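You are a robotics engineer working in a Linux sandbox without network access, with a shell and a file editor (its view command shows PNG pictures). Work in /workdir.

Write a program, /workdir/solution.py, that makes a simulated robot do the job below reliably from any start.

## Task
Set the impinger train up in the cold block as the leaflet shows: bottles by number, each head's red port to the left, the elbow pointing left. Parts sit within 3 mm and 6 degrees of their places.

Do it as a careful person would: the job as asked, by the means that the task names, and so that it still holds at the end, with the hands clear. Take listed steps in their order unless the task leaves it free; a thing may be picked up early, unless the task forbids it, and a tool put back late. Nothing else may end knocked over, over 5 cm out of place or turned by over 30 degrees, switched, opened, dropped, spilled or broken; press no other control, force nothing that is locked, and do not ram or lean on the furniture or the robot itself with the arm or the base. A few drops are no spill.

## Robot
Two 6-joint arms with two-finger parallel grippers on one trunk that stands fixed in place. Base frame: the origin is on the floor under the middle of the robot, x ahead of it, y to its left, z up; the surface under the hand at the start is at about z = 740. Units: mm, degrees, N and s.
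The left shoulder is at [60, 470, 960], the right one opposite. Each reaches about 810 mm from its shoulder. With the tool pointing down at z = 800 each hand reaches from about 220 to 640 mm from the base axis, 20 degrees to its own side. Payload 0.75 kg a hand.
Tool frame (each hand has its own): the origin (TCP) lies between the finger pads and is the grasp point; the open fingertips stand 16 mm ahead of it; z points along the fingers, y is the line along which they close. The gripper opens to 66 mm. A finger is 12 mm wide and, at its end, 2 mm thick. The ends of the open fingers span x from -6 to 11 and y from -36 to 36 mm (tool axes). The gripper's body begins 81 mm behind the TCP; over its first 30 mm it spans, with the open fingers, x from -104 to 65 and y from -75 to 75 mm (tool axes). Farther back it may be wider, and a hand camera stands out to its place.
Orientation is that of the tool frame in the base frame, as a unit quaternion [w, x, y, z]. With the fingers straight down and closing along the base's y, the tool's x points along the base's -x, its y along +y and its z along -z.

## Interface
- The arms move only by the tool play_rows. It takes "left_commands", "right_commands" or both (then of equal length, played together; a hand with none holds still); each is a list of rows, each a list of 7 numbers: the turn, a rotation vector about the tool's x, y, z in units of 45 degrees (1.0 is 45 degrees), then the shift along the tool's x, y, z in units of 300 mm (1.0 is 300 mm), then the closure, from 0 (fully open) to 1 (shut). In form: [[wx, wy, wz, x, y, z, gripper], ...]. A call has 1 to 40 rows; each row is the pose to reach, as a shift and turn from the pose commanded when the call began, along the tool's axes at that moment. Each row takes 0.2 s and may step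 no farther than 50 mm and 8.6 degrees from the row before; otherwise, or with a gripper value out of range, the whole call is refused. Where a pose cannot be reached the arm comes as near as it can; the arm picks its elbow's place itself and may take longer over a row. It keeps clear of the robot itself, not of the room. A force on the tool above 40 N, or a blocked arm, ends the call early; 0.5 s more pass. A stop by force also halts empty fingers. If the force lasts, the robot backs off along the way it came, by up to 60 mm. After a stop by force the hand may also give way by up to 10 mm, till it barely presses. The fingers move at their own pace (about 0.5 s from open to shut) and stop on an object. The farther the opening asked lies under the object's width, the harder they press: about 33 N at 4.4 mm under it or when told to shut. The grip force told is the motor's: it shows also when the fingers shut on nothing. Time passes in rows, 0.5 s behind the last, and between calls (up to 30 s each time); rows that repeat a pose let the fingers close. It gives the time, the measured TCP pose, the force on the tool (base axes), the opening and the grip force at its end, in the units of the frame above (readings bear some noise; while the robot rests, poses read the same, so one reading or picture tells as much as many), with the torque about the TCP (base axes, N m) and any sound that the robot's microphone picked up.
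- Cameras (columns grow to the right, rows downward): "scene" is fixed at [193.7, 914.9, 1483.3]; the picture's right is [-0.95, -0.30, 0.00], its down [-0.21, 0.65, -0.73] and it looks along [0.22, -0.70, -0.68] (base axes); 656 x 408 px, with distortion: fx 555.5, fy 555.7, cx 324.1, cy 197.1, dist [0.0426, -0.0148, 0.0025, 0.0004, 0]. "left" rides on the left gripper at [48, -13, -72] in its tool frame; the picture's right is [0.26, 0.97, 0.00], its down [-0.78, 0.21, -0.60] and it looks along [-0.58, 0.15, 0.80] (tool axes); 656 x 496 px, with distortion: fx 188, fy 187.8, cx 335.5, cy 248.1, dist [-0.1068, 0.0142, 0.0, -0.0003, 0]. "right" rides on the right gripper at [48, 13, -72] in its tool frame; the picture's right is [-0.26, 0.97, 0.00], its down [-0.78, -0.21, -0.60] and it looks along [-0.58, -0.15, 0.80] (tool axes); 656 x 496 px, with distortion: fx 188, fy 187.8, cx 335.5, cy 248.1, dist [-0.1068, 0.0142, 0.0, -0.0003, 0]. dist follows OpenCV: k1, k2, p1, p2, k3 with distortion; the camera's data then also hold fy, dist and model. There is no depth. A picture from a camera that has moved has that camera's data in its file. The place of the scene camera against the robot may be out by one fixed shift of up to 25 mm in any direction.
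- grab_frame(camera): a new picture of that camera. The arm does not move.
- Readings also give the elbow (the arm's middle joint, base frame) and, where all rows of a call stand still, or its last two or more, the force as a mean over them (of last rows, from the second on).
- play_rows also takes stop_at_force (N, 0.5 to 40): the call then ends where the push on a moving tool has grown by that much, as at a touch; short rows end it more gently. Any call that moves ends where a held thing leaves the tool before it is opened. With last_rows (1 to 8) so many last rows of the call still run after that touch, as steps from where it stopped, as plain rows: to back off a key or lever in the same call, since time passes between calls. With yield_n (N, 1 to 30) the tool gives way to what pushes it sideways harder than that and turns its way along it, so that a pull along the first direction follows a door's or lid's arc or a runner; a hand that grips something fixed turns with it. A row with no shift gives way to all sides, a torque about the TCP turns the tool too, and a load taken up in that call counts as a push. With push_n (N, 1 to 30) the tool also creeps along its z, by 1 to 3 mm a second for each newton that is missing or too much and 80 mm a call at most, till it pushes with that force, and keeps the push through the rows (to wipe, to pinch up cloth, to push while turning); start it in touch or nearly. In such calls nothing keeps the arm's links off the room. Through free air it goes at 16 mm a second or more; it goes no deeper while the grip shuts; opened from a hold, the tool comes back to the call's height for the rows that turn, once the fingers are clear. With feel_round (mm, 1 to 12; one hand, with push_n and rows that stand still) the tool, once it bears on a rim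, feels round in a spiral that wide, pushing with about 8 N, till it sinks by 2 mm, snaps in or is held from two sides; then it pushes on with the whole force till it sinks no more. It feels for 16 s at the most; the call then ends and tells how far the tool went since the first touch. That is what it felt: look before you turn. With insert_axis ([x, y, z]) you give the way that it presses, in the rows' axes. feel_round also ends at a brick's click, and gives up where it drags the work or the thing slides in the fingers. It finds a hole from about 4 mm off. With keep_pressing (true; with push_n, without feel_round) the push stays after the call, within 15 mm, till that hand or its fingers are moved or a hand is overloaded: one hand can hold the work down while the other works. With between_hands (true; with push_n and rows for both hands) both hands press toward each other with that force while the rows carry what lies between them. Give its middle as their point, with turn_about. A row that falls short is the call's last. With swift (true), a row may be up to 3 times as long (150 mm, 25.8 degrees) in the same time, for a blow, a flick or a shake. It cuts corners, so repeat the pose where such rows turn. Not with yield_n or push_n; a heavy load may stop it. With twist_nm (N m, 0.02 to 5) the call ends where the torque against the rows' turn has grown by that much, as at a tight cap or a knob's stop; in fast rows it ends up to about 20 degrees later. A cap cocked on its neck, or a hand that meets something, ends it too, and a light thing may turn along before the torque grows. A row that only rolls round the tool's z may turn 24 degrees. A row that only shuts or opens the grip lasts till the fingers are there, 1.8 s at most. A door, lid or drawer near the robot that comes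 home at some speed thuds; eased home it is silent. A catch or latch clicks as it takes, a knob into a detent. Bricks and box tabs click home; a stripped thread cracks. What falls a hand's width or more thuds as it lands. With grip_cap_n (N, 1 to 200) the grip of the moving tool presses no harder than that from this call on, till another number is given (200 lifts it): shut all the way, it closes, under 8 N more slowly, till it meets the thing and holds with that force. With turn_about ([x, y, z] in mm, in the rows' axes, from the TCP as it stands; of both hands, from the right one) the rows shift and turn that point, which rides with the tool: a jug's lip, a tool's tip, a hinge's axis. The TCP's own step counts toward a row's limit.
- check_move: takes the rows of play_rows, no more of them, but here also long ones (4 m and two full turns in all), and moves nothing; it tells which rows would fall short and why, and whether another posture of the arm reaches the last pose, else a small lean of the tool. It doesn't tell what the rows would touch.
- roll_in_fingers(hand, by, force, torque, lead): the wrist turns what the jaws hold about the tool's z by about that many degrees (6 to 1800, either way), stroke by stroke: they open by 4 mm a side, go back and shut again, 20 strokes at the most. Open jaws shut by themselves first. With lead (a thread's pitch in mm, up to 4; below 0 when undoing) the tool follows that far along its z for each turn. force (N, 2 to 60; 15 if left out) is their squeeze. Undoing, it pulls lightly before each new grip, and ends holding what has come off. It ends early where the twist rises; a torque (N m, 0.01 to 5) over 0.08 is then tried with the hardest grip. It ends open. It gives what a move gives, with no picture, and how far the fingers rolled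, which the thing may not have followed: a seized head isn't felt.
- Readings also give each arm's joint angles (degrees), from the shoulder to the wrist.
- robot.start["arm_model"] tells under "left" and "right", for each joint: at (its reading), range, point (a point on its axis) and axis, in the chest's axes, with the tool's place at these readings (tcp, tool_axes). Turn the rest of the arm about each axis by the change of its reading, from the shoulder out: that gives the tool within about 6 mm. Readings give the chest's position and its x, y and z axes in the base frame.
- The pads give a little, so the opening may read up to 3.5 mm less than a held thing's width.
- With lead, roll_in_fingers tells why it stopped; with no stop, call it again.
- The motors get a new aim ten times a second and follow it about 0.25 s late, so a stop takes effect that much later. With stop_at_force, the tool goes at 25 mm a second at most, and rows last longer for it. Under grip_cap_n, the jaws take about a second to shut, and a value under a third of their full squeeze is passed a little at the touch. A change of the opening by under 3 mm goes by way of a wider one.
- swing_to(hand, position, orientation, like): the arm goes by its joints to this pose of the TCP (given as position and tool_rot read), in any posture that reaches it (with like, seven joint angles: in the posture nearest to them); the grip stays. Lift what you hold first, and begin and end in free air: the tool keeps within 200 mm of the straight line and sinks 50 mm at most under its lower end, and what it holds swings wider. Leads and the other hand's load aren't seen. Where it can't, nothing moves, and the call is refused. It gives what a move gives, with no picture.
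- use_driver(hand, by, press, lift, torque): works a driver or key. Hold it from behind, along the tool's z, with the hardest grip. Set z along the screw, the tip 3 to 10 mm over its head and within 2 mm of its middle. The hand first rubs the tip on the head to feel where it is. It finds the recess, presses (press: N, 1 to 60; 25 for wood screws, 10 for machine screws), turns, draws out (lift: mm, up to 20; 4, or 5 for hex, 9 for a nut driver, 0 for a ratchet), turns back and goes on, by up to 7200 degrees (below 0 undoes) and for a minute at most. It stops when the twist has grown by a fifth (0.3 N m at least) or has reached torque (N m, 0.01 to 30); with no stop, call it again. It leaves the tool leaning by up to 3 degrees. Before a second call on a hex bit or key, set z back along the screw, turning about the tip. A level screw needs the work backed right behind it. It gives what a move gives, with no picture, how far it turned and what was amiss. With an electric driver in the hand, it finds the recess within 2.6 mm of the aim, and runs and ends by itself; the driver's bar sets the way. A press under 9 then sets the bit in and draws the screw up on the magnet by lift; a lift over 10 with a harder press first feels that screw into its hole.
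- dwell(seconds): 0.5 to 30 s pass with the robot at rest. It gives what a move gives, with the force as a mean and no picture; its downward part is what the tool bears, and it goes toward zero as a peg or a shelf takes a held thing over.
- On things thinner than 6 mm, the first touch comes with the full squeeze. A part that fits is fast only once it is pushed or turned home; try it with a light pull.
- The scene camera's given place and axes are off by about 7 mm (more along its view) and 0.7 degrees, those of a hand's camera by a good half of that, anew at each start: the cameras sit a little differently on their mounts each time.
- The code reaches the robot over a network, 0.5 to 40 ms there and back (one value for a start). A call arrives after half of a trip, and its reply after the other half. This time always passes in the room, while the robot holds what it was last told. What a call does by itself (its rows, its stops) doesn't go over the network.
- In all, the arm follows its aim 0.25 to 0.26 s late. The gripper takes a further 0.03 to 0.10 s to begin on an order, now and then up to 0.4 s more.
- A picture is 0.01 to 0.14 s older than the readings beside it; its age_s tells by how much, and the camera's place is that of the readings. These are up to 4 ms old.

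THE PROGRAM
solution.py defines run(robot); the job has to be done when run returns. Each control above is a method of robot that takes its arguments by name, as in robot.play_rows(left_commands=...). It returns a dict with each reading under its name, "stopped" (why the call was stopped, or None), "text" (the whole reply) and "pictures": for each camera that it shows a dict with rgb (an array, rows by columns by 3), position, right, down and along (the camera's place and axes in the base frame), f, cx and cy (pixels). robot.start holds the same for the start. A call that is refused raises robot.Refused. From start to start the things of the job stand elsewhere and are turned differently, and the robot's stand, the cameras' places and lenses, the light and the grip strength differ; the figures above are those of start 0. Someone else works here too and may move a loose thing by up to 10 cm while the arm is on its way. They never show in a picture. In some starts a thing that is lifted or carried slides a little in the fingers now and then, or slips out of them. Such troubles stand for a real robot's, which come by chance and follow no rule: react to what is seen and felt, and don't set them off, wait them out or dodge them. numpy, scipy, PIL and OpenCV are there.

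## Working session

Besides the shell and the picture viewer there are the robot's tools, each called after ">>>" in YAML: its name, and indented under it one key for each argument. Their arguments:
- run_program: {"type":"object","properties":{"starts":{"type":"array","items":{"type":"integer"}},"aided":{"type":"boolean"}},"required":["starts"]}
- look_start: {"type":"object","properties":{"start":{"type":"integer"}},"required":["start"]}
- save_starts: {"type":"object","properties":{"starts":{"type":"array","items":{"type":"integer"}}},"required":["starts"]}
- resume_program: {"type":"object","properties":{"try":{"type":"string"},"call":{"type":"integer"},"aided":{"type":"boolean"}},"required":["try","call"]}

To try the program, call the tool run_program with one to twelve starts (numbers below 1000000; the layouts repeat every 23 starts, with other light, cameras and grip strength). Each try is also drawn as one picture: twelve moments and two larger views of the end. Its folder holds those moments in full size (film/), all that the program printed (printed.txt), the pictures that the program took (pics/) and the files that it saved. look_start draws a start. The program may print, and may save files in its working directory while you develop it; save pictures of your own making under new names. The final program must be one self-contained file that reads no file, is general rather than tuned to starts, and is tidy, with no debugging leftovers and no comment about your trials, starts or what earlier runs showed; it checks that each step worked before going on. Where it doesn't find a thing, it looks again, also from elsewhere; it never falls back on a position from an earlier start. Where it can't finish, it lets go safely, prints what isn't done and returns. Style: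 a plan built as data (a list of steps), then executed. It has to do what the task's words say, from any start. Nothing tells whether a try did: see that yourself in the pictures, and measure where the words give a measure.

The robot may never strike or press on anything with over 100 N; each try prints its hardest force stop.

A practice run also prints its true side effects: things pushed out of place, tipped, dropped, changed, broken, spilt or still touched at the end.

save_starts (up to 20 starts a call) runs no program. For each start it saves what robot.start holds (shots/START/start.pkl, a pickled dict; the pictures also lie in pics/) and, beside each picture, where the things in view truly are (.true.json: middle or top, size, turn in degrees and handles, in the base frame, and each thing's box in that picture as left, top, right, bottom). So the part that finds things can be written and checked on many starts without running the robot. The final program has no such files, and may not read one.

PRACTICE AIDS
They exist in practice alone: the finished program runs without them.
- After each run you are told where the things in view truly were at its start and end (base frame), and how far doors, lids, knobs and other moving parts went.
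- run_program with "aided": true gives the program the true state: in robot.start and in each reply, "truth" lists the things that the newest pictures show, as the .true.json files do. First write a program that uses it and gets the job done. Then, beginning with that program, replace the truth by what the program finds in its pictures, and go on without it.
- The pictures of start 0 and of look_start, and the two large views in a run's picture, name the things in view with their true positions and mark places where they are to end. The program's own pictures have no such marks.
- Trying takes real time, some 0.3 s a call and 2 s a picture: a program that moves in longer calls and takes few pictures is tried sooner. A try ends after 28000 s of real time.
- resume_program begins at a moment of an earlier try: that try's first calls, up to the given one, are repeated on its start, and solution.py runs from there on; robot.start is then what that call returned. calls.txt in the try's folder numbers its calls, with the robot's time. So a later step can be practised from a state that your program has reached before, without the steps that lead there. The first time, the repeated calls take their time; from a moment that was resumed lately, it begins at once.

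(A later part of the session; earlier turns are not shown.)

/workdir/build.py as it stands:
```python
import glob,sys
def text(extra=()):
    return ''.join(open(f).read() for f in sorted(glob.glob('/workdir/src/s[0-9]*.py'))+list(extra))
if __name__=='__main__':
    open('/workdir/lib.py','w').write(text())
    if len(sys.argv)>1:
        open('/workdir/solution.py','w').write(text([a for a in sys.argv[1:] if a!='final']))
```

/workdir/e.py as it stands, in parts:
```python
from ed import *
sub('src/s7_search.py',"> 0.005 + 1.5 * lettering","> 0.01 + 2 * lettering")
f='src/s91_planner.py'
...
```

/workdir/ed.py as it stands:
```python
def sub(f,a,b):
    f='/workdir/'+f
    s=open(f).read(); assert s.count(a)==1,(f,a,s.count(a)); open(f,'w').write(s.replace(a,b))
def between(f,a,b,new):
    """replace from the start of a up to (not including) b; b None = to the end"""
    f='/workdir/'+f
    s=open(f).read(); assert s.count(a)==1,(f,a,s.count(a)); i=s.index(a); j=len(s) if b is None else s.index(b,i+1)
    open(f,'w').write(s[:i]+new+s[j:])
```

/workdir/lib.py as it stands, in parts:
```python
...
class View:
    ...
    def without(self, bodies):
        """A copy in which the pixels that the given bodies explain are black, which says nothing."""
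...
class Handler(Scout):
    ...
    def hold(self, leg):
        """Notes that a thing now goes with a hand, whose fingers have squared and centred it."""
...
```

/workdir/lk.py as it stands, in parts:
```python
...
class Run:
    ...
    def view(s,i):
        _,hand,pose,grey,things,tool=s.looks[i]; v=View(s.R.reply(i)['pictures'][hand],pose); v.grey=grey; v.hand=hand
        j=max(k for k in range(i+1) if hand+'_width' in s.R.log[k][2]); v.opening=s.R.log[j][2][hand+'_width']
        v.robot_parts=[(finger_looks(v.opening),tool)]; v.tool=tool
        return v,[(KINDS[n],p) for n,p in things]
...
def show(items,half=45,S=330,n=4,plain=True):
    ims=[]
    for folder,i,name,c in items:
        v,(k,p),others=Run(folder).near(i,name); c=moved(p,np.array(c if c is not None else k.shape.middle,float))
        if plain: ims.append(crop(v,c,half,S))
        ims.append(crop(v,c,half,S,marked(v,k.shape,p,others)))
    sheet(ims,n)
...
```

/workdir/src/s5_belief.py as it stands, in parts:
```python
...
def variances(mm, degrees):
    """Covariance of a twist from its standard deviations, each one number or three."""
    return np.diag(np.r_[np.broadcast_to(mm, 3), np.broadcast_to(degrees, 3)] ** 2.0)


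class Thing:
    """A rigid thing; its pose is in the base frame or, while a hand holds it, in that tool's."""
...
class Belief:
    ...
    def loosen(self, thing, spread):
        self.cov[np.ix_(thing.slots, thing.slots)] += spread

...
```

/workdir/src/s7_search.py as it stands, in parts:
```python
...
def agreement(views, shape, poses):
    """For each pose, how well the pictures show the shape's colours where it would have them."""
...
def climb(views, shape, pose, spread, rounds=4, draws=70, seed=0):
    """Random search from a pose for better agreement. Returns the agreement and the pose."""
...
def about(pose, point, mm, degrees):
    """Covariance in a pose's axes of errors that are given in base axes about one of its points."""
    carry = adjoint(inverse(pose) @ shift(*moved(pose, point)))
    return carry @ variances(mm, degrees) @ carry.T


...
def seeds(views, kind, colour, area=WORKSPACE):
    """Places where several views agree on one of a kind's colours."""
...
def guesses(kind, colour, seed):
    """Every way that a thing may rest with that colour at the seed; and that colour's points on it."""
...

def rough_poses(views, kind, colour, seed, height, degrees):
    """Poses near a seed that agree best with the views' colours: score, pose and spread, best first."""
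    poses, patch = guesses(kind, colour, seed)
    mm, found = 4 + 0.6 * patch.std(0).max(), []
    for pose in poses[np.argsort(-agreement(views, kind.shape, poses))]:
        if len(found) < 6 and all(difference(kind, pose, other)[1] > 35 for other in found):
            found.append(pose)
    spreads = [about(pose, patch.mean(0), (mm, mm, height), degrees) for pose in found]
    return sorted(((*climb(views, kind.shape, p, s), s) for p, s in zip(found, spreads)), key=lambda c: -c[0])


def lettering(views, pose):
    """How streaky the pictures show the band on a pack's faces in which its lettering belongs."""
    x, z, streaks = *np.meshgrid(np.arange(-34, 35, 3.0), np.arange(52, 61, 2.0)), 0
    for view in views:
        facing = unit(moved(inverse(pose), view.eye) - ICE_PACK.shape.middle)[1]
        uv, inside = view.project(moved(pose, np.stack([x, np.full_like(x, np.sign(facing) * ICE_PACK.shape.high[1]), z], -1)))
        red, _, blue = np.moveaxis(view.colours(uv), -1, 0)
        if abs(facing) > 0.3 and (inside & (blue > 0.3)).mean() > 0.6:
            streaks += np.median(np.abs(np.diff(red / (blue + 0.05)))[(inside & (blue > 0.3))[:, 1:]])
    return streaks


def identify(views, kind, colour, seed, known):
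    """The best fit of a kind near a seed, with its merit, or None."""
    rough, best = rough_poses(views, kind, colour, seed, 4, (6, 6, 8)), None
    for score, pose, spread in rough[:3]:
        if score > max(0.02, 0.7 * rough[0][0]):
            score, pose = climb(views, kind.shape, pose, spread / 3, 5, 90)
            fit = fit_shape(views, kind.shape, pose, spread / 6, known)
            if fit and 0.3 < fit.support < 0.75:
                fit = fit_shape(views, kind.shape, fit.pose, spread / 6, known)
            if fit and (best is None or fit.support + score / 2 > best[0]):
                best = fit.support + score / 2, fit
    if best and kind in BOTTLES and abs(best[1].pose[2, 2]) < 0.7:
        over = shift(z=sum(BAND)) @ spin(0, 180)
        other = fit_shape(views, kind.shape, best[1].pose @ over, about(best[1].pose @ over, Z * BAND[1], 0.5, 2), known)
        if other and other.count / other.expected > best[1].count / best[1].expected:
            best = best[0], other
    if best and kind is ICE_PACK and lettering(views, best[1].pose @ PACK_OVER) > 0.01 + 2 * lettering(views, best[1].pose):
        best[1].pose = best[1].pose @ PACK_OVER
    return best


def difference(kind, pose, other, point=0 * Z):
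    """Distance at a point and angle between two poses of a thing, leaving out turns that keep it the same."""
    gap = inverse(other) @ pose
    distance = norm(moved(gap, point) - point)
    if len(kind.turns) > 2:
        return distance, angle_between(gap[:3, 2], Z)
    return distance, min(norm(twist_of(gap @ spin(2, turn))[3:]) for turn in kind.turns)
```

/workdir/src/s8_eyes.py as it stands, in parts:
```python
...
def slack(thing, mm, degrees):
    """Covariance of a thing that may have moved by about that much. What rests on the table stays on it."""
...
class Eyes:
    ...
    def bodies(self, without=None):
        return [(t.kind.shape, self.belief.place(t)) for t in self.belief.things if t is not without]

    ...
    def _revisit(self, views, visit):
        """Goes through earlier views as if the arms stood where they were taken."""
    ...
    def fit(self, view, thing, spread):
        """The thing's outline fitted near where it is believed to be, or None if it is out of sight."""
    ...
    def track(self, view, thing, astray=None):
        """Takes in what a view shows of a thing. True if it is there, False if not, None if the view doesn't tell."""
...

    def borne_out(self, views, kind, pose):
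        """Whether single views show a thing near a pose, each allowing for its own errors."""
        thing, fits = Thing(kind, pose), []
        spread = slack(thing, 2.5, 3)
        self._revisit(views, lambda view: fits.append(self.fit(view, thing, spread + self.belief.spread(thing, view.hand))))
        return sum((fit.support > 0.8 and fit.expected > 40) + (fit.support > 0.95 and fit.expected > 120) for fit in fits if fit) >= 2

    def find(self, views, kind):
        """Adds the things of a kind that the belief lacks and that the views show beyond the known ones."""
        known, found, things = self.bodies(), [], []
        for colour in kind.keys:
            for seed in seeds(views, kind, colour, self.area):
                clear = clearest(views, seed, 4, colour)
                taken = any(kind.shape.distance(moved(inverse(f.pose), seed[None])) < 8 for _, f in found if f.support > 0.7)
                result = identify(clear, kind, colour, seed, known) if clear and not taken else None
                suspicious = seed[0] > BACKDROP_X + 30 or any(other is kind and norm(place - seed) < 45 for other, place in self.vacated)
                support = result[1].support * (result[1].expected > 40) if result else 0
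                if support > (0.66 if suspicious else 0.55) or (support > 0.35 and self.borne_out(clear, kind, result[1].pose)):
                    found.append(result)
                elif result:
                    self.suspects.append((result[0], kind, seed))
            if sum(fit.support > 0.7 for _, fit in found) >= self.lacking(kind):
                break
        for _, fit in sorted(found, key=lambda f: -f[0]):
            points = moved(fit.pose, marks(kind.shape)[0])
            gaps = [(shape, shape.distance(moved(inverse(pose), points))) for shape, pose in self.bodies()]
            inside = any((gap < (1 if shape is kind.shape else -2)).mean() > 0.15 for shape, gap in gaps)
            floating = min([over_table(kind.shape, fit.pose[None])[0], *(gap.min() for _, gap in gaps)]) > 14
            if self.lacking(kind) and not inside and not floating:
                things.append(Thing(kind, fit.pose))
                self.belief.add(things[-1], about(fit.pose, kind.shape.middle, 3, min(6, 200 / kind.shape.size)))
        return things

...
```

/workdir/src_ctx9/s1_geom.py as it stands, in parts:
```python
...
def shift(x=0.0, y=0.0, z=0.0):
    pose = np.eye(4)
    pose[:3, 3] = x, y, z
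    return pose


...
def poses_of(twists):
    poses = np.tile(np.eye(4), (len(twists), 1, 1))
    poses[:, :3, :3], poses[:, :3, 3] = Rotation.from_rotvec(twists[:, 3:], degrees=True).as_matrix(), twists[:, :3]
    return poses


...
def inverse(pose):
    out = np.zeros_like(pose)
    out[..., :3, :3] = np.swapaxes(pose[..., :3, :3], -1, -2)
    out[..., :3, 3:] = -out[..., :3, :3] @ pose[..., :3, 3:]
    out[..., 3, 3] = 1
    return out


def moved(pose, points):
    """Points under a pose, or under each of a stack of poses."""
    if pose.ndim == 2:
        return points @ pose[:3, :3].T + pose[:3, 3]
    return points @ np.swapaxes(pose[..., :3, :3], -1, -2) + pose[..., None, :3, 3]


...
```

```bash
cd /workdir && cat src/s3_vision.py | sed -n 1,260p
```

```text
# ---------------------------------------------------------------- pictures

# Hue (degrees), its tolerance and the least saturation of each paint, once the table is grey.
PAINTS = {RED: (0, 14, 0.35), ORANGE: (26, 8, 0.45), YELLOW: (43, 11, 0.4), GREEN: (135, 30, 0.25),
          CYAN: (198, 10, 0.25), BLUE: (220, 12, 0.3), PURPLE: (275, 25, 0.25)}
# Brightness of the unpainted surfaces against the table's.
SHADES = {GREY: 1.0, BLACK: 0.3, WHITE: 1.6, PALE: 1.35, GLASS: 1.2, PLAIN: 1.0}


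def _palette():
    hues = np.float32([[[PAINTS[c][0], 1, 1] if c in PAINTS else [0, 0, 0] for c in COLOURS]])
    rgb = cv2.cvtColor(hues, cv2.COLOR_HSV2RGB)[0]
    limits = np.array([PAINTS.get(c, (0, 0, 0)) for c in COLOURS], np.float32)
    return rgb - rgb.mean(1, keepdims=True), np.array([SHADES.get(c, 1.0) for c in COLOURS]), limits


CHROMA, SHADE, PAINT_LIMITS = _palette()


def could_be(hsv, colour):
    """Whether pixels may show the given colours; lenient, for use close to an edge."""
    hue, saturation, value = hsv[..., 0], hsv[..., 1], hsv[..., 2]
    centre, tolerance, least = np.moveaxis(PAINT_LIMITS[colour], -1, 0)
    paint = (np.abs((hue - centre + 180) % 360 - 180) < 1.5 * tolerance) & (saturation > 0.7 * least)
    return np.where(colour >= RED, paint & (value > 0.15),
                    np.where(colour == BLACK, value < 0.7,
                             (colour == GREY) | (colour == GLASS) | ((saturation < 0.35) & (value > 0.45))))


def sample(image, uv):
    """Interpolated pixels at an array of picture coordinates."""
    flat = uv.reshape(-1, 2).astype(np.float32)
    grid = np.resize(flat, (len(flat) // 512 + 1, 512, 2))
    out = cv2.remap(image, grid, None, cv2.INTER_LINEAR, borderMode=cv2.BORDER_REPLICATE)
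    return out.reshape(-1, *image.shape[2:])[:len(flat)].reshape(*uv.shape[:-1], *image.shape[2:])


class View:
    """One picture, with the camera's pose and the robot's parts that may hide things in it."""

    def __init__(self, picture, pose):
        self.rgb, self.pose = np.asarray(picture["rgb"]), pose
        self.focal = np.array([picture["f"], picture.get("fy", picture["f"])], float)
        self.centre = np.array([picture["cx"], picture["cy"]], float)
        self.dist = np.array(picture.get("dist", np.zeros(5)), float)
        self.grey = np.full(3, 120.0, np.float32)
        self.robot_parts = []

    @property
    def eye(self):
        return self.pose[:3, 3]

    def project(self, points):
        """Picture coordinates of points in the base frame, and whether they lie in the picture."""
        local = (points - self.eye) @ self.pose[:3, :3]
        depth = np.maximum(local[..., 2], 1e-3)
        x, y = local[..., 0] / depth, local[..., 1] / depth
        k1, k2, p1, p2, k3 = self.dist
        r = np.minimum(x * x + y * y, 9.0)
        gain = 1 + r * (k1 + r * (k2 + r * k3))
        uv = np.stack([x * gain + 2 * p1 * x * y + p2 * (r + 2 * x * x),
                       y * gain + p1 * (r + 2 * y * y) + 2 * p2 * x * y], -1) * self.focal + self.centre
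        height, width = self.rgb.shape[:2]
        inside = (uv[..., 0] > 3) & (uv[..., 0] < width - 4) & (uv[..., 1] > 3) & (uv[..., 1] < height - 4)
        return uv, inside & (depth > 15) & (r < 5)

    def rays(self, uv):
        matrix = np.array([[self.focal[0], 0, self.centre[0]], [0, self.focal[1], self.centre[1]], [0, 0, 1]])
        flat = cv2.undistortPointsIter(np.asarray(uv, float).reshape(-1, 1, 2), matrix, self.dist, None, None,
                                       (cv2.TERM_CRITERIA_COUNT, 20, 0)).reshape(-1, 2)
        return unit(np.c_[flat, np.ones(len(flat))]) @ self.pose[:3, :3].T

    def colours(self, uv):
        """Colours at picture coordinates, scaled so that the table is (1, 1, 1)."""
        return sample(self.rgb, uv).astype(np.float32) / self.grey

    def balance(self):
        """Takes the table's colour from the picture, if it shows enough of the table."""
        grid = np.stack(np.meshgrid(np.arange(290, 780, 15.0), np.arange(-600, 600, 15.0), [TABLE]), -1)
        uv, inside = self.project(grid.reshape(-1, 3))
        pixels = sample(self.rgb, uv[inside]).astype(np.float32).reshape(-1, 3)
        pixels = pixels[(pixels.min(1) > 0.7 * pixels.max(1)) & (pixels.max(1) > 55)]
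        if len(pixels) < 150:
            return False
        level = pixels.mean(1)
        self.grey = np.median(pixels[np.abs(level / np.median(level) - 1) < 0.15], axis=0)
        return True

    def labels(self):
        """The colour class of every pixel."""
        smooth = cv2.GaussianBlur(self.rgb, (0, 0), 0.6).astype(np.float32) / self.grey
        hue, saturation, value = cv2.split(cv2.cvtColor(smooth, cv2.COLOR_RGB2HSV))
        labels = np.where(value < 0.55, BLACK, np.where(value > 1.22, WHITE, GREY)).astype(np.uint8)
        for colour, (centre, tolerance, least) in PAINTS.items():
            near = np.abs((hue - centre + 180) % 360 - 180) <= tolerance
            labels[near & (saturation > least) & (saturation * value > 0.14)] = colour
        return labels

    def dark(self):
        return self.labels == BLACK

    def without(self, bodies):
        """A copy in which the pixels that the given bodies explain are black, which says nothing."""
        height, width = self.labels.shape
        uv = np.stack(np.meshgrid(np.arange(1.5, width, 4), np.arange(1.5, height, 4)), -1)
        _, colour, which = (part.reshape(uv.shape[:2]) for part in self.cast(bodies, self.rays(uv)))

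        def spread_out(mask, size=1):
            mask = cv2.dilate(mask.astype(np.uint8), np.ones((size, size), np.uint8))
            return cv2.resize(mask, (width, height), interpolation=cv2.INTER_NEAREST) > 0

        explained = spread_out(which >= 0) & (self.labels == GREY)
        explained |= spread_out((which >= 0) & (colour < RED)) & (self.labels == WHITE)
        for paint in PAINTS:
            explained |= spread_out(colour == paint, 3) & (self.labels == paint)
        rest = copy.copy(self)
        rest.labels, rest.dark = np.where(explained, BLACK, self.labels).astype(np.uint8), self.dark
        return rest

    def cast(self, bodies, rays):
        """Depth, colour and index of the first of the (shape, pose) bodies along each ray."""
        depth, colour, which = np.full(len(rays), np.inf), np.full(len(rays), GREY), np.full(len(rays), -1)
        for i, (shape, pose) in enumerate(bodies):
            toward = moved(pose, shape.middle) - self.eye
            square = toward @ toward - shape.size ** 2
            near = np.flatnonzero(rays @ toward > np.sqrt(square)) if square > 0 else np.arange(len(rays))
            if len(near):
                d, c = shape.cast(moved(inverse(pose), self.eye), rays[near] @ pose[:3, :3])
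                first = d < depth[near]
                near = near[first]
                depth[near], colour[near], which[near] = d[first], c[first], i
        return depth, colour, which


# ---------------------------------------------------------------- fitting a shape's outline

class Outline:
    """The points of a shape where a view should show an edge, with the colours on either side."""
    STEP = 0.5

    def __init__(self, view, shape, pose, others):
        self.view = view
        points, tangents = shape.outline(moved(inverse(pose), view.eye))
        world, along = moved(pose, points), tangents @ pose[:3, :3].T
        sight = unit(world - view.eye)
        keep = np.flatnonzero(view.project(world)[1] & (np.abs((sight * along).sum(1)) < 0.97))
        reach = norm(world[keep] - view.eye, axis=1)
        across = unit(np.cross(sight[keep], along[keep])) / view.focal[0]
        rays = unit(np.vstack([sight[keep] + k * across for k in (-0.3, 0.3, -1.6, 1.6)]))
        cast = view.cast([(shape, pose)] + others + view.robot_parts, rays)
        depth, colour, which = (part.reshape(4, -1) for part in cast)
        own = (which[:2] == 0) & (np.abs(depth[:2] - reach) < 2 + 0.03 * reach)
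        good = own.any(0) & (depth.min(0) > reach - 8 - 0.05 * reach) & (colour[0] != colour[1])
        good &= (colour[:2] == colour[2:]).all(0) & (colour != PLAIN).all(0)
        keep, self.across = keep[good], across[good] @ pose[:3, :3] * view.focal[0]
        self.points, self.tangents = points[keep], tangents[keep]
        self.before, self.after = colour[0, good], colour[1, good]
        painted = (self.before >= RED) | (self.after >= RED)
        painted &= ~((which[:2] == 0) & (colour[:2] == BLACK)).any(0)[good]
        self.painted = painted
        self.shaded = ~painted & (colour[:2] == WHITE).any(0)[good]     # white may look darker than its ground
        brighter = np.sign(SHADE[self.after] - SHADE[self.before])[:, None] * np.full(3, 0.4)
        self.contrast = np.where(painted[:, None], unit(CHROMA[self.after] - CHROMA[self.before]), brighter)

    def linearise(self, pose):
        """Picture places and normals of the points, and their travel (px) per twist of the shape."""
        stack = self.points + np.vstack([np.zeros(3), 0.1 * np.eye(3)])[:, None]
        uv = self.view.project(moved(pose, stack))[0]
        gradient = np.moveaxis(uv[1:] - uv[0], 0, 2) / 0.1
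        tangent = np.einsum("nij,nj->ni", gradient, self.tangents)
        normal = unit(np.c_[tangent[:, 1], -tangent[:, 0]])
        pull = np.einsum("ni,nij->nj", normal, gradient)
        sign = np.sign((pull * self.across).sum(1))[:, None]
        return uv[0], normal * sign, np.c_[pull, np.cross(self.points, pull) * RAD] * sign

    def responses(self, uv, normal, reach):
        """Strength of the expected edge at offsets along each normal; and which points are hidden."""
        offsets = np.arange(-reach - 2.5, reach + 2.51, self.STEP)
        rgb = self.view.colours(uv[:, None] + offsets[:, None] * normal[:, None])
        hsv = cv2.cvtColor(rgb, cv2.COLOR_RGB2HSV)
        signal = np.einsum("nkc,nc->nk", rgb, self.contrast)
        slope = signal[:, 6:-4] - signal[:, 4:-6] + signal[:, 7:-3] - signal[:, 3:-7]
        fits = could_be(hsv[:, 2:-8], self.before[:, None]) & could_be(hsv[:, 8:-2], self.after[:, None])
        middle = len(offsets) // 2
        dark = (hsv[..., 2] < 0.5) & (hsv[..., 1] < 0.35)
        hidden = dark[:, middle - 5:middle + 6].all(1)
        return offsets[5:-5], np.maximum(slope, -0.6 * slope * self.shaded[:, None]), fits, hidden

    def measure(self, pose, reach):
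        """Offsets (px) of the edges found, their travel matrix, and which points found one."""
        uv, normal, travel = self.linearise(pose)
        offsets, slope, fits, hidden = self.responses(uv, normal, reach + 1.5)
        peaks = fits & (np.abs(offsets) <= reach) & (slope >= np.roll(slope, 1, 1)) & (slope >= np.roll(slope, -1, 1))
        best = np.argmax(np.sqrt(slope) * peaks * np.exp(-0.5 * (offsets / reach) ** 2), 1)
        rows = np.arange(len(best))
        strength = slope[rows, best] * peaks[rows, best]
        around = np.clip(best[:, None] + np.arange(-3, 4), 0, len(offsets) - 1)
        weight = np.maximum(slope[rows[:, None], around] - 0.5 * strength[:, None], 0)
        found = (weight * offsets[around]).sum(1) / (weight.sum(1) + 1e-9)
        return found, travel, np.clip((strength - 0.04) / 0.15, 0, 1), hidden


@dataclass
class Fit:
    pose: np.ndarray
    information: np.ndarray    # of the edges alone, on the twist in the shape's axes
    pull: np.ndarray           # the edges' gradient at the fitted pose
    support: float             # share of the expected outline that shows
    count: int                 # outline points that found their edge
    expected: int              # those that should have


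EDGE_NOISE = 0.6


def best_nearby(outlines, pose, spread):
    """Of many poses drawn around the given one, the twist whose outline meets the most edges."""
    draws = np.random.default_rng(0).normal(size=(600, 6)) * np.linspace(0, 1.4, 600)[:, None]
    twists = draws @ np.linalg.cholesky(spread).T
    score = -0.004 * (draws ** 2).sum(1) * sum(len(o.points) for o in outlines)
    for outline in outlines:
        uv, normal, travel = outline.linearise(pose)
        moves = travel @ twists.T
        reach = min(np.ceil(np.abs(moves).max()), 24)
        _, slope, fits, _ = outline.responses(uv, normal, reach)
        merit = cv2.GaussianBlur((np.minimum(slope / 0.25, 1) * fits).astype(np.float32), (9, 1), 0)
        columns = np.clip(np.round((moves + reach) / Outline.STEP).astype(int), 0, merit.shape[1] - 1)
        score += np.take_along_axis(merit, columns, 1).sum(0)
    return twists[np.argmax(score)]


def fit_shape(views, shape, guess, spread, others):
    """The pose near the guess (covariance: spread) at which the shape's outline best fits the views."""
    pose, prior, fit = guess, np.linalg.inv(spread), None
    for stage, reaches in enumerate(((), (4, 3), (2.5, 2, 1.5))):
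        if stage != 1 or norm(twist_of(inverse(guess) @ pose)) > 1.5:
            outlines = [o for o in (Outline(v, shape, pose, others) for v in views) if len(o.points) >= 6]
        if not outlines:
            return None
        if stage == 0:
            pose = pose @ pose_of(best_nearby(outlines, pose, spread))
        for reach in reaches:
            found, travel, trust, hidden = map(np.concatenate, zip(*(o.measure(pose, reach) for o in outlines)))
            step, drift = np.zeros(6), twist_of(inverse(guess) @ pose)
            for _ in range(3):
                miss = found - travel @ step
                weight = trust / (1 + (miss / (0.3 * reach)) ** 2) / EDGE_NOISE ** 2
                information = travel.T @ (travel * weight[:, None])
                step = np.linalg.solve(information + prior, travel.T @ (weight * found) - prior @ drift)
            pose, miss = pose @ pose_of(step), found - travel @ step
            met = (trust > 0.15) & (np.abs(miss) < 1)
            painted = np.concatenate([o.painted for o in outlines])
            say = np.where(painted, 1, min(0.25, (0.2 * (painted & ~hidden).sum() + 2) / ((~painted).sum() + 1))) * ~hidden
            fit = Fit(pose, information, travel.T @ (weight * miss), met @ say / (say.sum() + 1e-9),
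                      met.sum(), (~hidden).sum())
    return fit
```

```bash
cd /workdir && for s in 46 47 48 51 53 56 57 60 63 64 73; do echo "== $s"; cut -c1-150 runs/032_start$s/printed.txt; done
```

```text
== 46
head onto bottle 4: the left arm stopped: stopped in row 6 (left hand): the held thing left the tool; the commanded pose is now the measured one
DONE
t 1104.1 cpu 99
== 47
ice pack into slot 2: the ice pack doesn't sit in the fingers as it did
left out a view: found no clear path for the right arm
head onto bottle 3: the head has moved
head onto bottle 4: the head is not to be seen where it was
DONE
t 1177.4 cpu 130
== 48
head onto bottle 3: the head is not to be seen where it was
head onto bottle 3: the head doesn't sit in the fingers as it did
head onto bottle 4: the head doesn't sit in the fingers as it did
the elbow is gone from where it was
the elbow is gone from where it was
bridge from head 1 to head 2: the bridge didn't go in
bridge from head 1 to head 2: the bridge didn't go in
bridge from head 2 to head 3: the bridge didn't go in
bridge from head 2 to head 3: the bridge didn't go in
DONE
t 1394.6 cpu 165
== 51
the head is gone from where it was
head onto bottle 3: the head is not to be seen where it was
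the head is gone from where it was
head onto bottle 4: the head has moved
head onto bottle 4: the head is not to be seen where it was
head onto bottle 4: the head has moved
head onto bottle 4: the head has escaped the fingers
the head is gone from where it was
head onto bottle 4: the head has moved
head onto bottle 4: the head has moved
DONE
t 1571.4 cpu 191
== 53
bridge from head 2 to head 3: the bridge didn't go in
DONE
t 858.0 cpu 94
== 56
head onto bottle 2: the head is not to be seen where it was
head onto bottle 4: the head has moved
head onto bottle 4: the head doesn't sit in the fingers as it did
bridge from head 2 to head 3: the bridge didn't go in
DONE
t 1191.7 cpu 153
== 57
ice pack into slot 2: the ice pack doesn't sit in the fingers as it did
bridge from head 2 to head 3: the bridge didn't go in
DONE
t 911.5 cpu 101
== 60
ice pack into slot 2: the ice pack doesn't sit in the fingers as it did
left out a view: found no clear path for the left arm
the drying tube is gone from where it was
DONE
t 1218.6 cpu 124
== 63
DONE
t 913.3 cpu 96
== 64
head onto bottle 3: the head is not to be seen where it was
DONE
t 913.7 cpu 95
== 73
head onto bottle 1: the head didn't go in
head onto bottle 1: the head didn't go in
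head onto bottle 3: the head has moved
head onto bottle 3: the head has moved
the bridge is gone from where it was
bridge from head 3 to head 4: the bridge is not to be seen where it was
the bridge is gone from where it was
elbow onto head 1: the right arm stopped: stopped in row 11 (right hand): the held thing left the tool; the commanded pose is now the measured one
elbow onto head 1: the elbow has moved
DONE
t 1479.7 cpu 131
```

```bash
cd /workdir && awk '/===== head onto bottle 3/{f=1} /===== bridge from head 1/{f=0} f' runs/032_start51/diary.txt | cut -c1-170 | head -150
```

```text
 534.4 #287 ===== head onto bottle 3 cpu 94
 534.4 #287 route NONE
 534.4 #287 SLIDE right [ 476. -116.  740.] [74. -3. 95.] [  0. 123.  -0.]
 557.1 #291   look colk:0.94/196(1.3,0.1) rack:0.95/282(0.5,0.0)
 558.9 #292   trim 0 [ 0.7 -0.3  1.4] -> [ 0.7 -0.3  1.4] 0.6 deg across 0.7
 558.9 #293   look colk:0.93/189(0.2,0.0) rack:0.98/132(0.1,0.0)
 560.5 #294   trim 0 [ 0.8 -0.1  0.3] -> [ 0.8 -0.1  0.3] 0.7 deg across 0.7
 562.7 #295   shut 38 34.9
 571.2 #298   shut 38 35.8
 574.5 #300 confirm rack
 574.5 #300 SLID [ 355.4 -114.   739.8] 179.0
 574.5 #300 ===== head onto bottle 3 cpu 106
 574.5 #300 confirm head
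 585.2 #303   look head:?0.56/206(0.0,0.0)
 596.8 #306   look colk:0.99/120(0.5,0.0) head:?0.63/215(0.0,0.0) head:NO0.00/151(0.0,0.0)
 600.5 #308   look colk:0.81/95(1.1,0.1) head:NO0.08/208(0.0,0.0) head:NO0.36/189(0.0,0.0)
 600.5 #308 LOSE head
 600.5 #308 confirm head
 610.8 #311   look colk:1.00/58(0.5,0.1) head:0.85/250(11.1,18.0)
 610.8 #311 search ['head']
 631.2 #318 lacking ['head']
 694.8 #353 lacking []
 694.8 #353 route 8.9 right h5 o20 > left h0 o58 [618. -47. 784.] tilt 130 pitch 56 skew 0 [ 0.  0. 55.]
 718.2 #356   look colk:0.70/50(0.7,0.1) head:NO0.24/200(0.0,0.0)
 718.2 #356 TROUBLE in do the head is not to be seen where it was
 719.5 #357 ===== head onto bottle 3 cpu 130
 719.5 #357 confirm head
 729.9 #360   look colk:1.00/46(0.9,0.2) head:NO0.38/188(0.0,0.0)
 741.1 #363   look colk:0.99/71(0.5,0.0) head:NO0.35/180(0.0,0.0)
 747.8 #365   look colk:0.92/76(0.2,0.0) head:NO0.21/180(0.0,0.0)
 747.8 #365 LOSE head
 747.8 #365 search ['head']
 776.9 #373 lacking []
 776.9 #373 route 9.0 right h0 o58 > left h0 o58 [632. -54. 762.] tilt 78 pitch 47 skew 0 [ -0. -20.  55.]
 788.5 #376   look colk:0.87/46(0.9,0.1) head:0.68/150(1.0,0.1)
 792.2 #378   trim 1 [1.8 1.2 2.3] -> [0.1 0.5 0.5] 0.5 deg across 0.4
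 792.2 #379   look colk:0.91/32(0.5,0.1) head:?0.57/127(0.0,0.0)
 797.7 #382   trim 2 [2.  1.5 2.7] -> [-0.2  0.3  0.7] 0.9 deg across 0.4
 800.2 #383   shut 44 42.1
 803.9 #387   look *head:0.78/136(4.1,5.4) colk:0.95/42(0.3,0.2)
 803.9 #387 route 5.3 right h0 o58 > left h0 o58
 810.1 #389   look *head:0.87/126(0.2,1.2) colk:0.88/58(1.3,0.2) bot4:NO0.36/28(0.0,0.0)
 816.8 #391   look *head:0.94/139(3.4,4.0)
 822.4 #394   trim 2 [0.1 1.5 0.2] -> [-0.2  0.3  1. ] 0.7 deg across 0.3
 822.4 #395   look *head:0.83/179(2.0,1.4)
 823.9 #396   trim 0 [0.9 0.7 2. ] -> [0.9 0.7 2. ] 0.6 deg across 1.1
 826.2 #397   shut 44 42.2
 829.2 #400   look *head:?0.57/229(0.0,0.0)
 829.2 #400 route 0.6 left h0 o58
 843.5 #403   look *head:0.68/227(2.0,0.7) colk:1.00/74(0.3,0.0) bot3:0.86/75(0.1,0.0)
 845.1 #404   trim 0 [ 0.7 -1.1  1.5] -> [ 0.7 -1.1  1.5] 0.4 deg across 1.2
 845.1 #405   look *head:0.70/228(0.2,0.3) colk:1.00/75(0.2,0.0) bot3:0.85/74(0.1,0.0)
 847.4 #406   trim 0 [ 0.2 -1.   0.7] -> [ 0.2 -1.   0.7] 0.3 deg across 0.9
 847.4 #407   look *head:0.73/162(0.4,0.6) colk:1.00/58(0.4,0.0) bot3:0.87/60(0.1,0.0)
 848.9 #408   trim 0 [-0.8 -0.  -1.9] -> [-0.8 -0.  -1.9] 0.4 deg across 0.6
 848.9 #409   look *head:0.77/153(0.4,0.6) colk:1.00/54(0.2,0.0) bot3:0.90/55(0.1,0.0)
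 848.9 #409   push_home pitch 14 q [41. 47. 50. -5. 73. 29.]
 858.8 #414   trim 5 [ 0.1 -0.7 -1.8] -> [-0.1  0.   1. ] 1.0 deg across 0.2
 860.4 #415     sink [ 0.7 -0.6 -3.1 -0.8  0.2 -0.1] F [-0.1, -0.2, 0.7] 
 861.5 #416     line [-0.3  0.5 -1.1  0.1  0.2 -0.2] F [3.0, -2.8, 5.8] 
 863.5 #418     press 0 [-0.3  0.3 -1.1  0.1  0.2 -0.2] F [2.9, -1.4, 1.7] 
 863.5 #419   look *head:0.73/149(1.1,1.7) colk:1.00/47(0.1,0.0) bot3:0.92/63(0.2,0.1)
 866.9 #421     line [ 13.9  -4.6 -63.9   0.3   0.2  -0.4] F [1.0, -0.5, -1.5] 
 866.9 #422   look colk:1.00/70(0.1,0.0) head:0.96/158(1.1,0.8)
 866.9 #422   SEAT [-0.1 -0.3  0.4] 2.2 deg
 866.9 #422 ===== head onto bottle 4 cpu 141
 866.9 #422 route 14.5 right h0 o58 > left h2 o22 [576. -61. 763.] tilt 83 pitch 40 skew 0 [  0.   0. 104.]
 880.9 #425   look colk:0.99/80(0.5,0.0) head:0.72/184(4.4,14.2)
 880.9 #425 TROUBLE in do the head has moved
 882.1 #426 ===== head onto bottle 4 cpu 144
 882.1 #426 route 16.9 right h0 o63 > left h2 o22 [578. -63. 761.] tilt 94 pitch 31 skew 13 [ 0.  0. 90.]
 890.0 #429   look colk:1.00/85(0.7,0.1) head:0.71/190(4.0,8.9)
 891.9 #430   trim 0 [1.4 0.9 1.9] -> [1.4 0.9 1.9] 0.4 deg across 1.2
 891.9 #431   look colk:?0.65/48(0.0,0.0) head:?0.50/179(0.0,0.0)
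 899.4 #435   trim 3 [ 2.  -0.4  2.8] -> [1.  0.4 2.1] 0.3 deg across 0.6
 901.5 #436   shut 44 41.9
 903.8 #438   look *head:?0.47/158(0.0,0.0) colk:1.00/48(1.0,0.1)
 903.8 #438 route 10.0 right h0 o58 > left h2 o22
 912.4 #440   look *head:?0.55/148(0.0,0.0)
 919.8 #443   look *head:NO0.38/139(0.0,0.0)
 919.8 #443 TROUBLE in do the head is not to be seen where it was
 923.1 #445   shut 0 41.2
 932.4 #447 confirm head
 942.5 #450   look colk:?1.00/7(0.0,0.0) *head:0.66/163(9.4,26.7)
 946.1 #452   look colk:0.97/67(0.3,0.0) *head:0.79/162(6.0,24.1)
 946.1 #452 ===== head onto bottle 4 cpu 151
 946.1 #452 route 10.8 right h0 o58 > left h5 o20 > right h0 o58
 959.9 #455   look *head:NO0.19/106(0.0,0.0)
 969.7 #458   look *head:?0.50/62(0.0,0.0)
 973.8 #460   trim 1 [1.4 0.5 0.5] -> [ 0.3 -0.3  0.1] 0.3 deg across 0.4
 973.8 #461   look *head:0.72/32(14.8,30.7)
 973.8 #461 TROUBLE in do the head has moved
 977.6 #463   shut 0 41.2
 977.6 #464   look *head:NO0.11/140(0.0,0.0) colk:?0.61/69(0.0,0.0)
 992.4 #467 confirm head
1000.5 #469   look colk:?1.00/11(0.0,0.0) *head:NO0.24/104(0.0,0.0)
1010.6 #472   look *head:?0.44/180(0.0,0.0)
1013.8 #474   look colk:?1.00/10(0.0,0.0) *head:NO0.14/146(0.0,0.0)
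1024.7 #477   look colk:0.99/74(0.4,0.1) *head:NO0.41/143(0.0,0.0)
1024.7 #477 put_down
1042.1 #480   trim 0 [-2.  -0.2  0.2] -> [-2.  -0.2  0.2] 0.3 deg across 2.1
1045.4 #483   look head:?0.42/161(0.0,0.0)
1045.4 #483 ===== head onto bottle 4 cpu 156
1045.4 #483 confirm head
1052.9 #485   look head:0.66/268(17.2,29.5)
1052.9 #485 route 7.4 right h5 o20 > left h0 o58 [ 422. -553.  765.] tilt 81 pitch 7 skew 0 [ 0.  0. 55.]
1057.2 #488   look head:NO0.00/277(0.0,0.0)
1059.0 #489   trim 0 [-1.3  0.6 -0.3] -> [-1.3  0.6 -0.3] 0.3 deg across 1.3
1059.0 #490   look head:NO0.01/245(0.0,0.0)
1060.5 #491   trim 0 [-0.6  0.8 -0.7] -> [-0.6  0.8 -0.7] 0.4 deg across 0.7
1063.0 #492   shut 6 0.0
1064.3 #493 TROUBLE in do the head has escaped the fingers
1066.3 #494 ===== head onto bottle 4 cpu 158
1066.3 #494 confirm head
1068.7 #496   look head:NO0.17/190(0.0,0.0)
1071.1 #498   look head:NO0.14/202(0.0,0.0)
1075.1 #500   look head:NO0.16/165(0.0,0.0)
1075.1 #500 LOSE head
1075.1 #500 search ['head']
1084.0 #506 lacking ['head']
1138.7 #539 lacking []
1138.7 #539 route 8.4 right h4 o20 > left h0 o58 [ 351. -601.  761.] tilt 82 pitch 24 skew 0 [ 0.  0. 55.]
1152.0 #541   look head:0.85/167(2.5,3.9)
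1157.5 #544   trim 2 [-2.9 -0.8 -0.4] -> [-0.9 -0.3  0.3] 0.5 deg across 1.1
1157.5 #545   look head:0.85/140(5.0,10.3)
1157.5 #545 TROUBLE in do the head has moved
1159.3 #546 ===== head onto bottle 4 cpu 168
1159.3 #546 route 7.3 right h5 o20 > left h0 o58 [ 347. -602.  760.] tilt 95 pitch 7 skew 0 [ 0.  0. 55.]
1169.2 #549   look head:0.79/269(4.5,12.2)
1169.2 #549 TROUBLE in do the head has moved
1170.4 #550 ===== head onto bottle 4 cpu 169
1170.4 #550 route 7.3 right h5 o20 > left h0 o58 [ 351. -600.  764.] tilt 84 pitch 10 skew 0 [ 0.  0. 55.]
1172.2 #552   look head:0.73/274(0.6,0.1)
1176.1 #554   trim 1 [-1.4  1.4 -1.1] -> [-0.1  1.2 -0.7] 0.4 deg across 1.1
1176.1 #555   look head:?0.55/263(0.0,0.0)
1179.5 #557   trim 1 [-0.3  1.9 -0.2] -> [-0.3  0.1 -0.7] 0.5 deg across 0.0
1181.8 #558   shut 6 5.5
1183.6 #560   look *head:?0.58/155(0.0,0.0)
1183.6 #560 route 5.5 right h5 o20 > left h0 o58
1189.1 #562   look *head:?0.61/125(0.0,0.0) colk:0.91/66(1.7,0.2) brie:NO0.00/29(0.0,0.0)
1196.0 #565   look *head:0.89/100(1.5,2.4)
1199.7 #567   trim 1 [ 1.4 -0.6  1.3] -> [-0.4 -0.5  1.2] 0.7 deg across 0.7
1199.7 #568   look *head:0.89/92(0.6,0.1)
1203.0 #570   trim 1 [ 1.4 -1.   2.5] -> [-0.5  0.4  0.5] 0.7 deg across 0.6
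1206.0 #571   shut 44 42.4
1209.3 #574   look *head:0.87/185(0.7,1.1)
1209.3 #574 route 1.5 left h0 o58
1220.4 #577   look *head:0.77/253(0.7,0.8) colk:?1.00/14(0.0,0.0) bot4:0.94/53(0.1,0.0)
1225.4 #580   trim 2 [-0.5 -0.1 -3.5] -> [0.4 0.5 0.9] 0.4 deg across 0.7
1225.4 #581   look *head:0.78/254(0.1,0.1) colk:?1.00/16(0.0,0.0) bot4:0.96/78(0.1,0.0)
```

```bash
cd /workdir && export OMP_NUM_THREADS=1 && cat dv.py | head -60 && python build.py >/dev/null && python - <<'E'
from lk import *
show([('032_start51',i,'head',None) for i in (425,431,438,450,452,472)],half=70,S=320,n=4)
E
ls v | head
```

```text
import pickle,time,sys
from lib import *
np.set_printoptions(suppress=True,precision=2,linewidth=170)
def read_pose(st,h):
    q=st[h+'_tool_rot']; T=shift(*st[h+'_position']); T[:3,:3]=Rotation.from_quat([q[1],q[2],q[3],q[0]]).as_matrix(); return T
def crop(view,c,half,S=300,draw=()):
    n=unit(np.array(c)-view.eye); r=unit(np.cross(n,[0,0,1.])); dn=np.cross(n,r)
    u,v=np.meshgrid(*[np.linspace(-half,half,S)]*2); X=np.array(c)+u[...,None]*r+v[...,None]*dn
    uv=view.project(X)[0].astype(np.float32); im=cv2.remap(np.ascontiguousarray(view.rgb[:,:,::-1]),uv[...,0],uv[...,1],cv2.INTER_CUBIC)
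    for P,col in draw:
        d=P-view.eye; X=view.eye+d*(norm(np.array(c)-view.eye)/(d@n))[:,None]-c
        for a,b in (np.c_[X@r,X@dn]/half+1)*(S-1)/2:
            if 0<=a<S-2 and 0<=b<S-1: im[int(round(b)),int(round(a))]=col; im[int(round(b)),int(round(a))+1]=col
    return im
def sheet(ims,n,name='v/a.png'):
    ims=list(ims); ims+=[0*ims[0]]*(-len(ims)%n)
    cv2.imwrite('/workdir/'+name,np.vstack([np.hstack(ims[i:i+n]) for i in range(0,len(ims),n)]))
import glob,os
class Replay:
    """plays a recorded run back, whatever the arguments"""
    class Refused(Exception): pass
    def __init__(s,folder):
        s.log=pickle.load(open(folder+'/log.pkl','rb')); s.folder=folder; s.i=0
        s.files=sorted(glob.glob(folder+'/pics/*.png'),key=lambda f:int(os.path.basename(f).split('_')[0])); s.index={}
        n=0; nums=sorted({int(os.path.basename(f).split('_')[0]) for f in s.files})
        for i,(name,k,r) in enumerate(s.log):
            if r.get('pictures'): s.index[i]=nums[n] if n<len(nums) else None; n+=1
        s.start=s.reply(0)
    def reply(s,i):
        r=dict(s.log[i][2])
        if 'refused' in r: raise s.Refused(r['refused'])
        r['pictures']={c:dict(p,rgb=cv2.imread('%s/pics/%03d_%s.png'%(s.folder,s.index[i],c))[:,:,::-1].copy()) for c,p in r['pictures'].items()}
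        return r
    def __getattr__(s,name):
        def call(**k):
            s.i+=1
            if s.i>=len(s.log) or s.log[s.i][0]!=name: raise SystemExit('replay diverged at %d: %s'%(s.i,name))
            return s.reply(s.i)
        return call
def overlay(view,items,S=1):
    im=cv2.resize(np.ascontiguousarray(view.rgb[:,:,::-1]),None,fx=S,fy=S,interpolation=cv2.INTER_CUBIC)
    for shape,pose,col in items:
        o=Outline(view,shape,pose,[])
        for u,v in (view.project(moved(pose,o.points))[0]+.5)*S: cv2.circle(im,(int(u),int(v)),0 if S<2 else 1,col,-1)
    return im
a.png
b.png
c.png
moves.pkl
p1a.txt
p1b.txt
```

View /workdir/v/a.png

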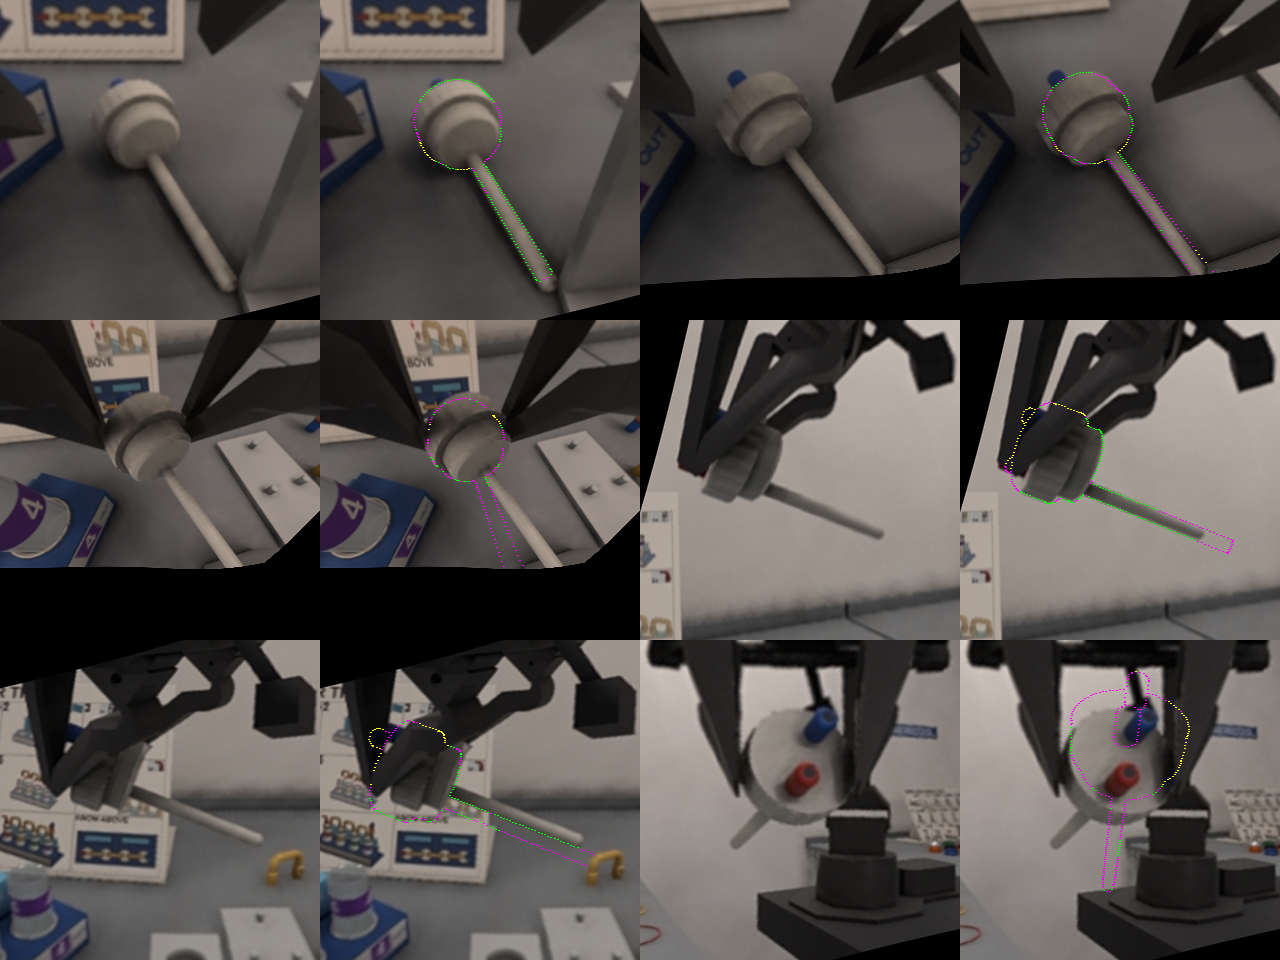

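```bash
cd /workdir && cp -r src src_ctx10 && cat ed.py && cat h3.py && python - <<'E'
from ed import *
f='src/s7_search.py'
between(f,'def rough_poses(','def lettering(','''def promising(views, kind, poses, point, mm, degrees):
    """The best few of some poses, each brought to agree better with the views: score, pose and spread, best first."""
    found = []
    for pose in poses[np.argsort(-agreement(views, kind.shape, poses))]:
        if len(found) < 6 and all(difference(kind, pose, other)[1] > 35 for other in found):
            found.append(pose)
    spreads = [about(pose, point, mm, degrees) for pose in found]
    return sorted(((*climb(views, kind.shape, p, s), s) for p, s in zip(found, spreads)), key=lambda c: -c[0])


def rough_poses(views, kind, colour, seed, height=4, degrees=(6, 6, 8)):
    """The promising ways for a thing to rest with that colour at the seed."""
    poses, patch = guesses(kind, colour, seed)
    mm = 4 + 0.6 * patch.std(0).max()
    return promising(views, kind, poses, patch.mean(0), (mm, mm, height), degrees)


''')
sub(f,'''def identify(views, kind, colour, seed, known):
    """The best fit of a kind near a seed, with its merit, or None."""
    rough, best = rough_poses(views, kind, colour, seed, 4, (6, 6, 8)), None
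''','''def identify(views, kind, rough, known):
    """The best fit that some rough poses lead to, with its merit, or None."""
    best = None
''')
f='src/s8_eyes.py'
sub(f,"result = identify(clear, kind, colour, seed, known) if clear and not taken else None","result = identify(clear, kind, rough_poses(clear, kind, colour, seed), known) if clear and not taken else None")
between(f,'    def borne_out(','    def find(self','''    def single_fits(self, views, thing, mm, degrees):
        """A thing's fits in single views, each of which allows for its own errors."""
        fits, spread = [], slack(thing, mm, degrees)
        self._revisit(views, lambda view: fits.append(self.fit(view, thing, spread + self.belief.spread(thing, view.hand))))
        return [fit for fit in fits if fit]

    def borne_out(self, views, kind, pose):
        """Whether single views show a thing near a pose."""
        fits = self.single_fits(views, Thing(kind, pose), 2.5, 3)
        return sum((fit.support > 0.8 and fit.expected > 40) + (fit.support > 0.95 and fit.expected > 120) for fit in fits) >= 2

    def other_poses(self, views, thing, hold):
        """Fits for where a part may be instead: turned in the fingers that have it by a hold, or lying close by."""
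        kind, place, known, rest = thing.kind, self.belief.place(thing), self.bodies(thing), []
        self._revisit(views, lambda view: rest.append(view.without(known)))
        if hold:
            point, turns = np.array(hold.point, float), np.arange(0, 360, 15.0)[:, None]
            swings, rolls = (poses_of(np.c_[turns * 0 * Z, turns * axis]) for axis in (thing.pose[1, :3], hold.axis))
            poses = place @ shift(*point) @ (swings[:, None] @ rolls[:None if hold.round else 1]).reshape(-1, 4, 4) @ shift(*-point)
            roughs = [promising(rest, kind, poses, point, 5, 8)]
        else:
            area = moved(place, kind.shape.middle)[:2, None] + np.array([-1, 1]) * (30 + kind.shape.size)
            roughs = [rough_poses(rest, kind, colour, seed) for colour in kind.keys for seed in seeds(rest, kind, colour, area)[:2]]
        return [found[1] for found in (identify(rest, kind, rough, known) for rough in roughs) if found]

    def rediscover(self, views, thing, hold=None):
        """Seeks a part anew in several views, and adopts a pose that fits them clearly better. True if it did."""
        def share(pose):
            thing.pose = pose
            fits = self.single_fits(views, thing, 1, 1.5)
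            return sum(fit.support * fit.expected for fit in fits) / (sum(fit.expected for fit in fits) + 20)

        old, frame = thing.pose, thing.pose @ inverse(self.belief.place(thing))
        poses = [frame @ fit.pose for fit in self.other_poses(views, thing, hold)]
        thing.pose = max([(max(0.5, share(old) + 0.06), old)] + [(share(pose), pose) for pose in poses], key=lambda c: c[0])[1]
        if thing.pose is old:
            return False
        self.belief.loosen(thing, variances(3, 5))
        self._revisit(views, lambda view: self.track(view, thing))
        return True

''')
E
python build.py; grep -n "def poses_of" -A12 src/s1_geom.py
```

```text
def sub(f,a,b):
    f='/workdir/'+f
    s=open(f).read(); assert s.count(a)==1,(f,a,s.count(a)); open(f,'w').write(s.replace(a,b))
def between(f,a,b,new):
    """replace from the start of a up to (not including) b; b None = to the end"""
    f='/workdir/'+f
    s=open(f).read(); assert s.count(a)==1,(f,a,s.count(a)); i=s.index(a); j=len(s) if b is None else s.index(b,i+1)
    open(f,'w').write(s[:i]+new+s[j:])
import pickle,sys,numpy as np
def truths(folder,name,lo=0,hi=1e9):
    L=pickle.load(open('runs/%s/log.pkl'%folder,'rb')); last=None
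    for i,(n,k,r) in enumerate(L):
        if n=='grab_frame' and lo<=i<=hi and 'truth' in r:
            T=r['truth']; T=T['things'] if isinstance(T,dict) else T
            c=sorted((tuple(int(x) for x in t['centre']),int(t.get('tilt',0)),int(t.get('yaw',0))) for t in T if name in t['name'])
            if c!=last: print(i,c)
            last=c
if __name__=='__main__': truths(sys.argv[1],sys.argv[2],*map(int,sys.argv[3:]))
55:def poses_of(twists):
56-    poses = np.tile(np.eye(4), (len(twists), 1, 1))
57-    poses[:, :3, :3], poses[:, :3, 3] = Rotation.from_rotvec(twists[:, 3:], degrees=True).as_matrix(), twists[:, :3]
58-    return poses
59-
60-
61-def shifts(vectors):
62-    return poses_of(np.c_[vectors, 0 * vectors])
63-
64-
65-def twist_of(pose):
66-    return np.r_[pose[:3, 3], Rotation.from_matrix(pose[:3, :3]).as_rotvec(degrees=True)]
67-
```

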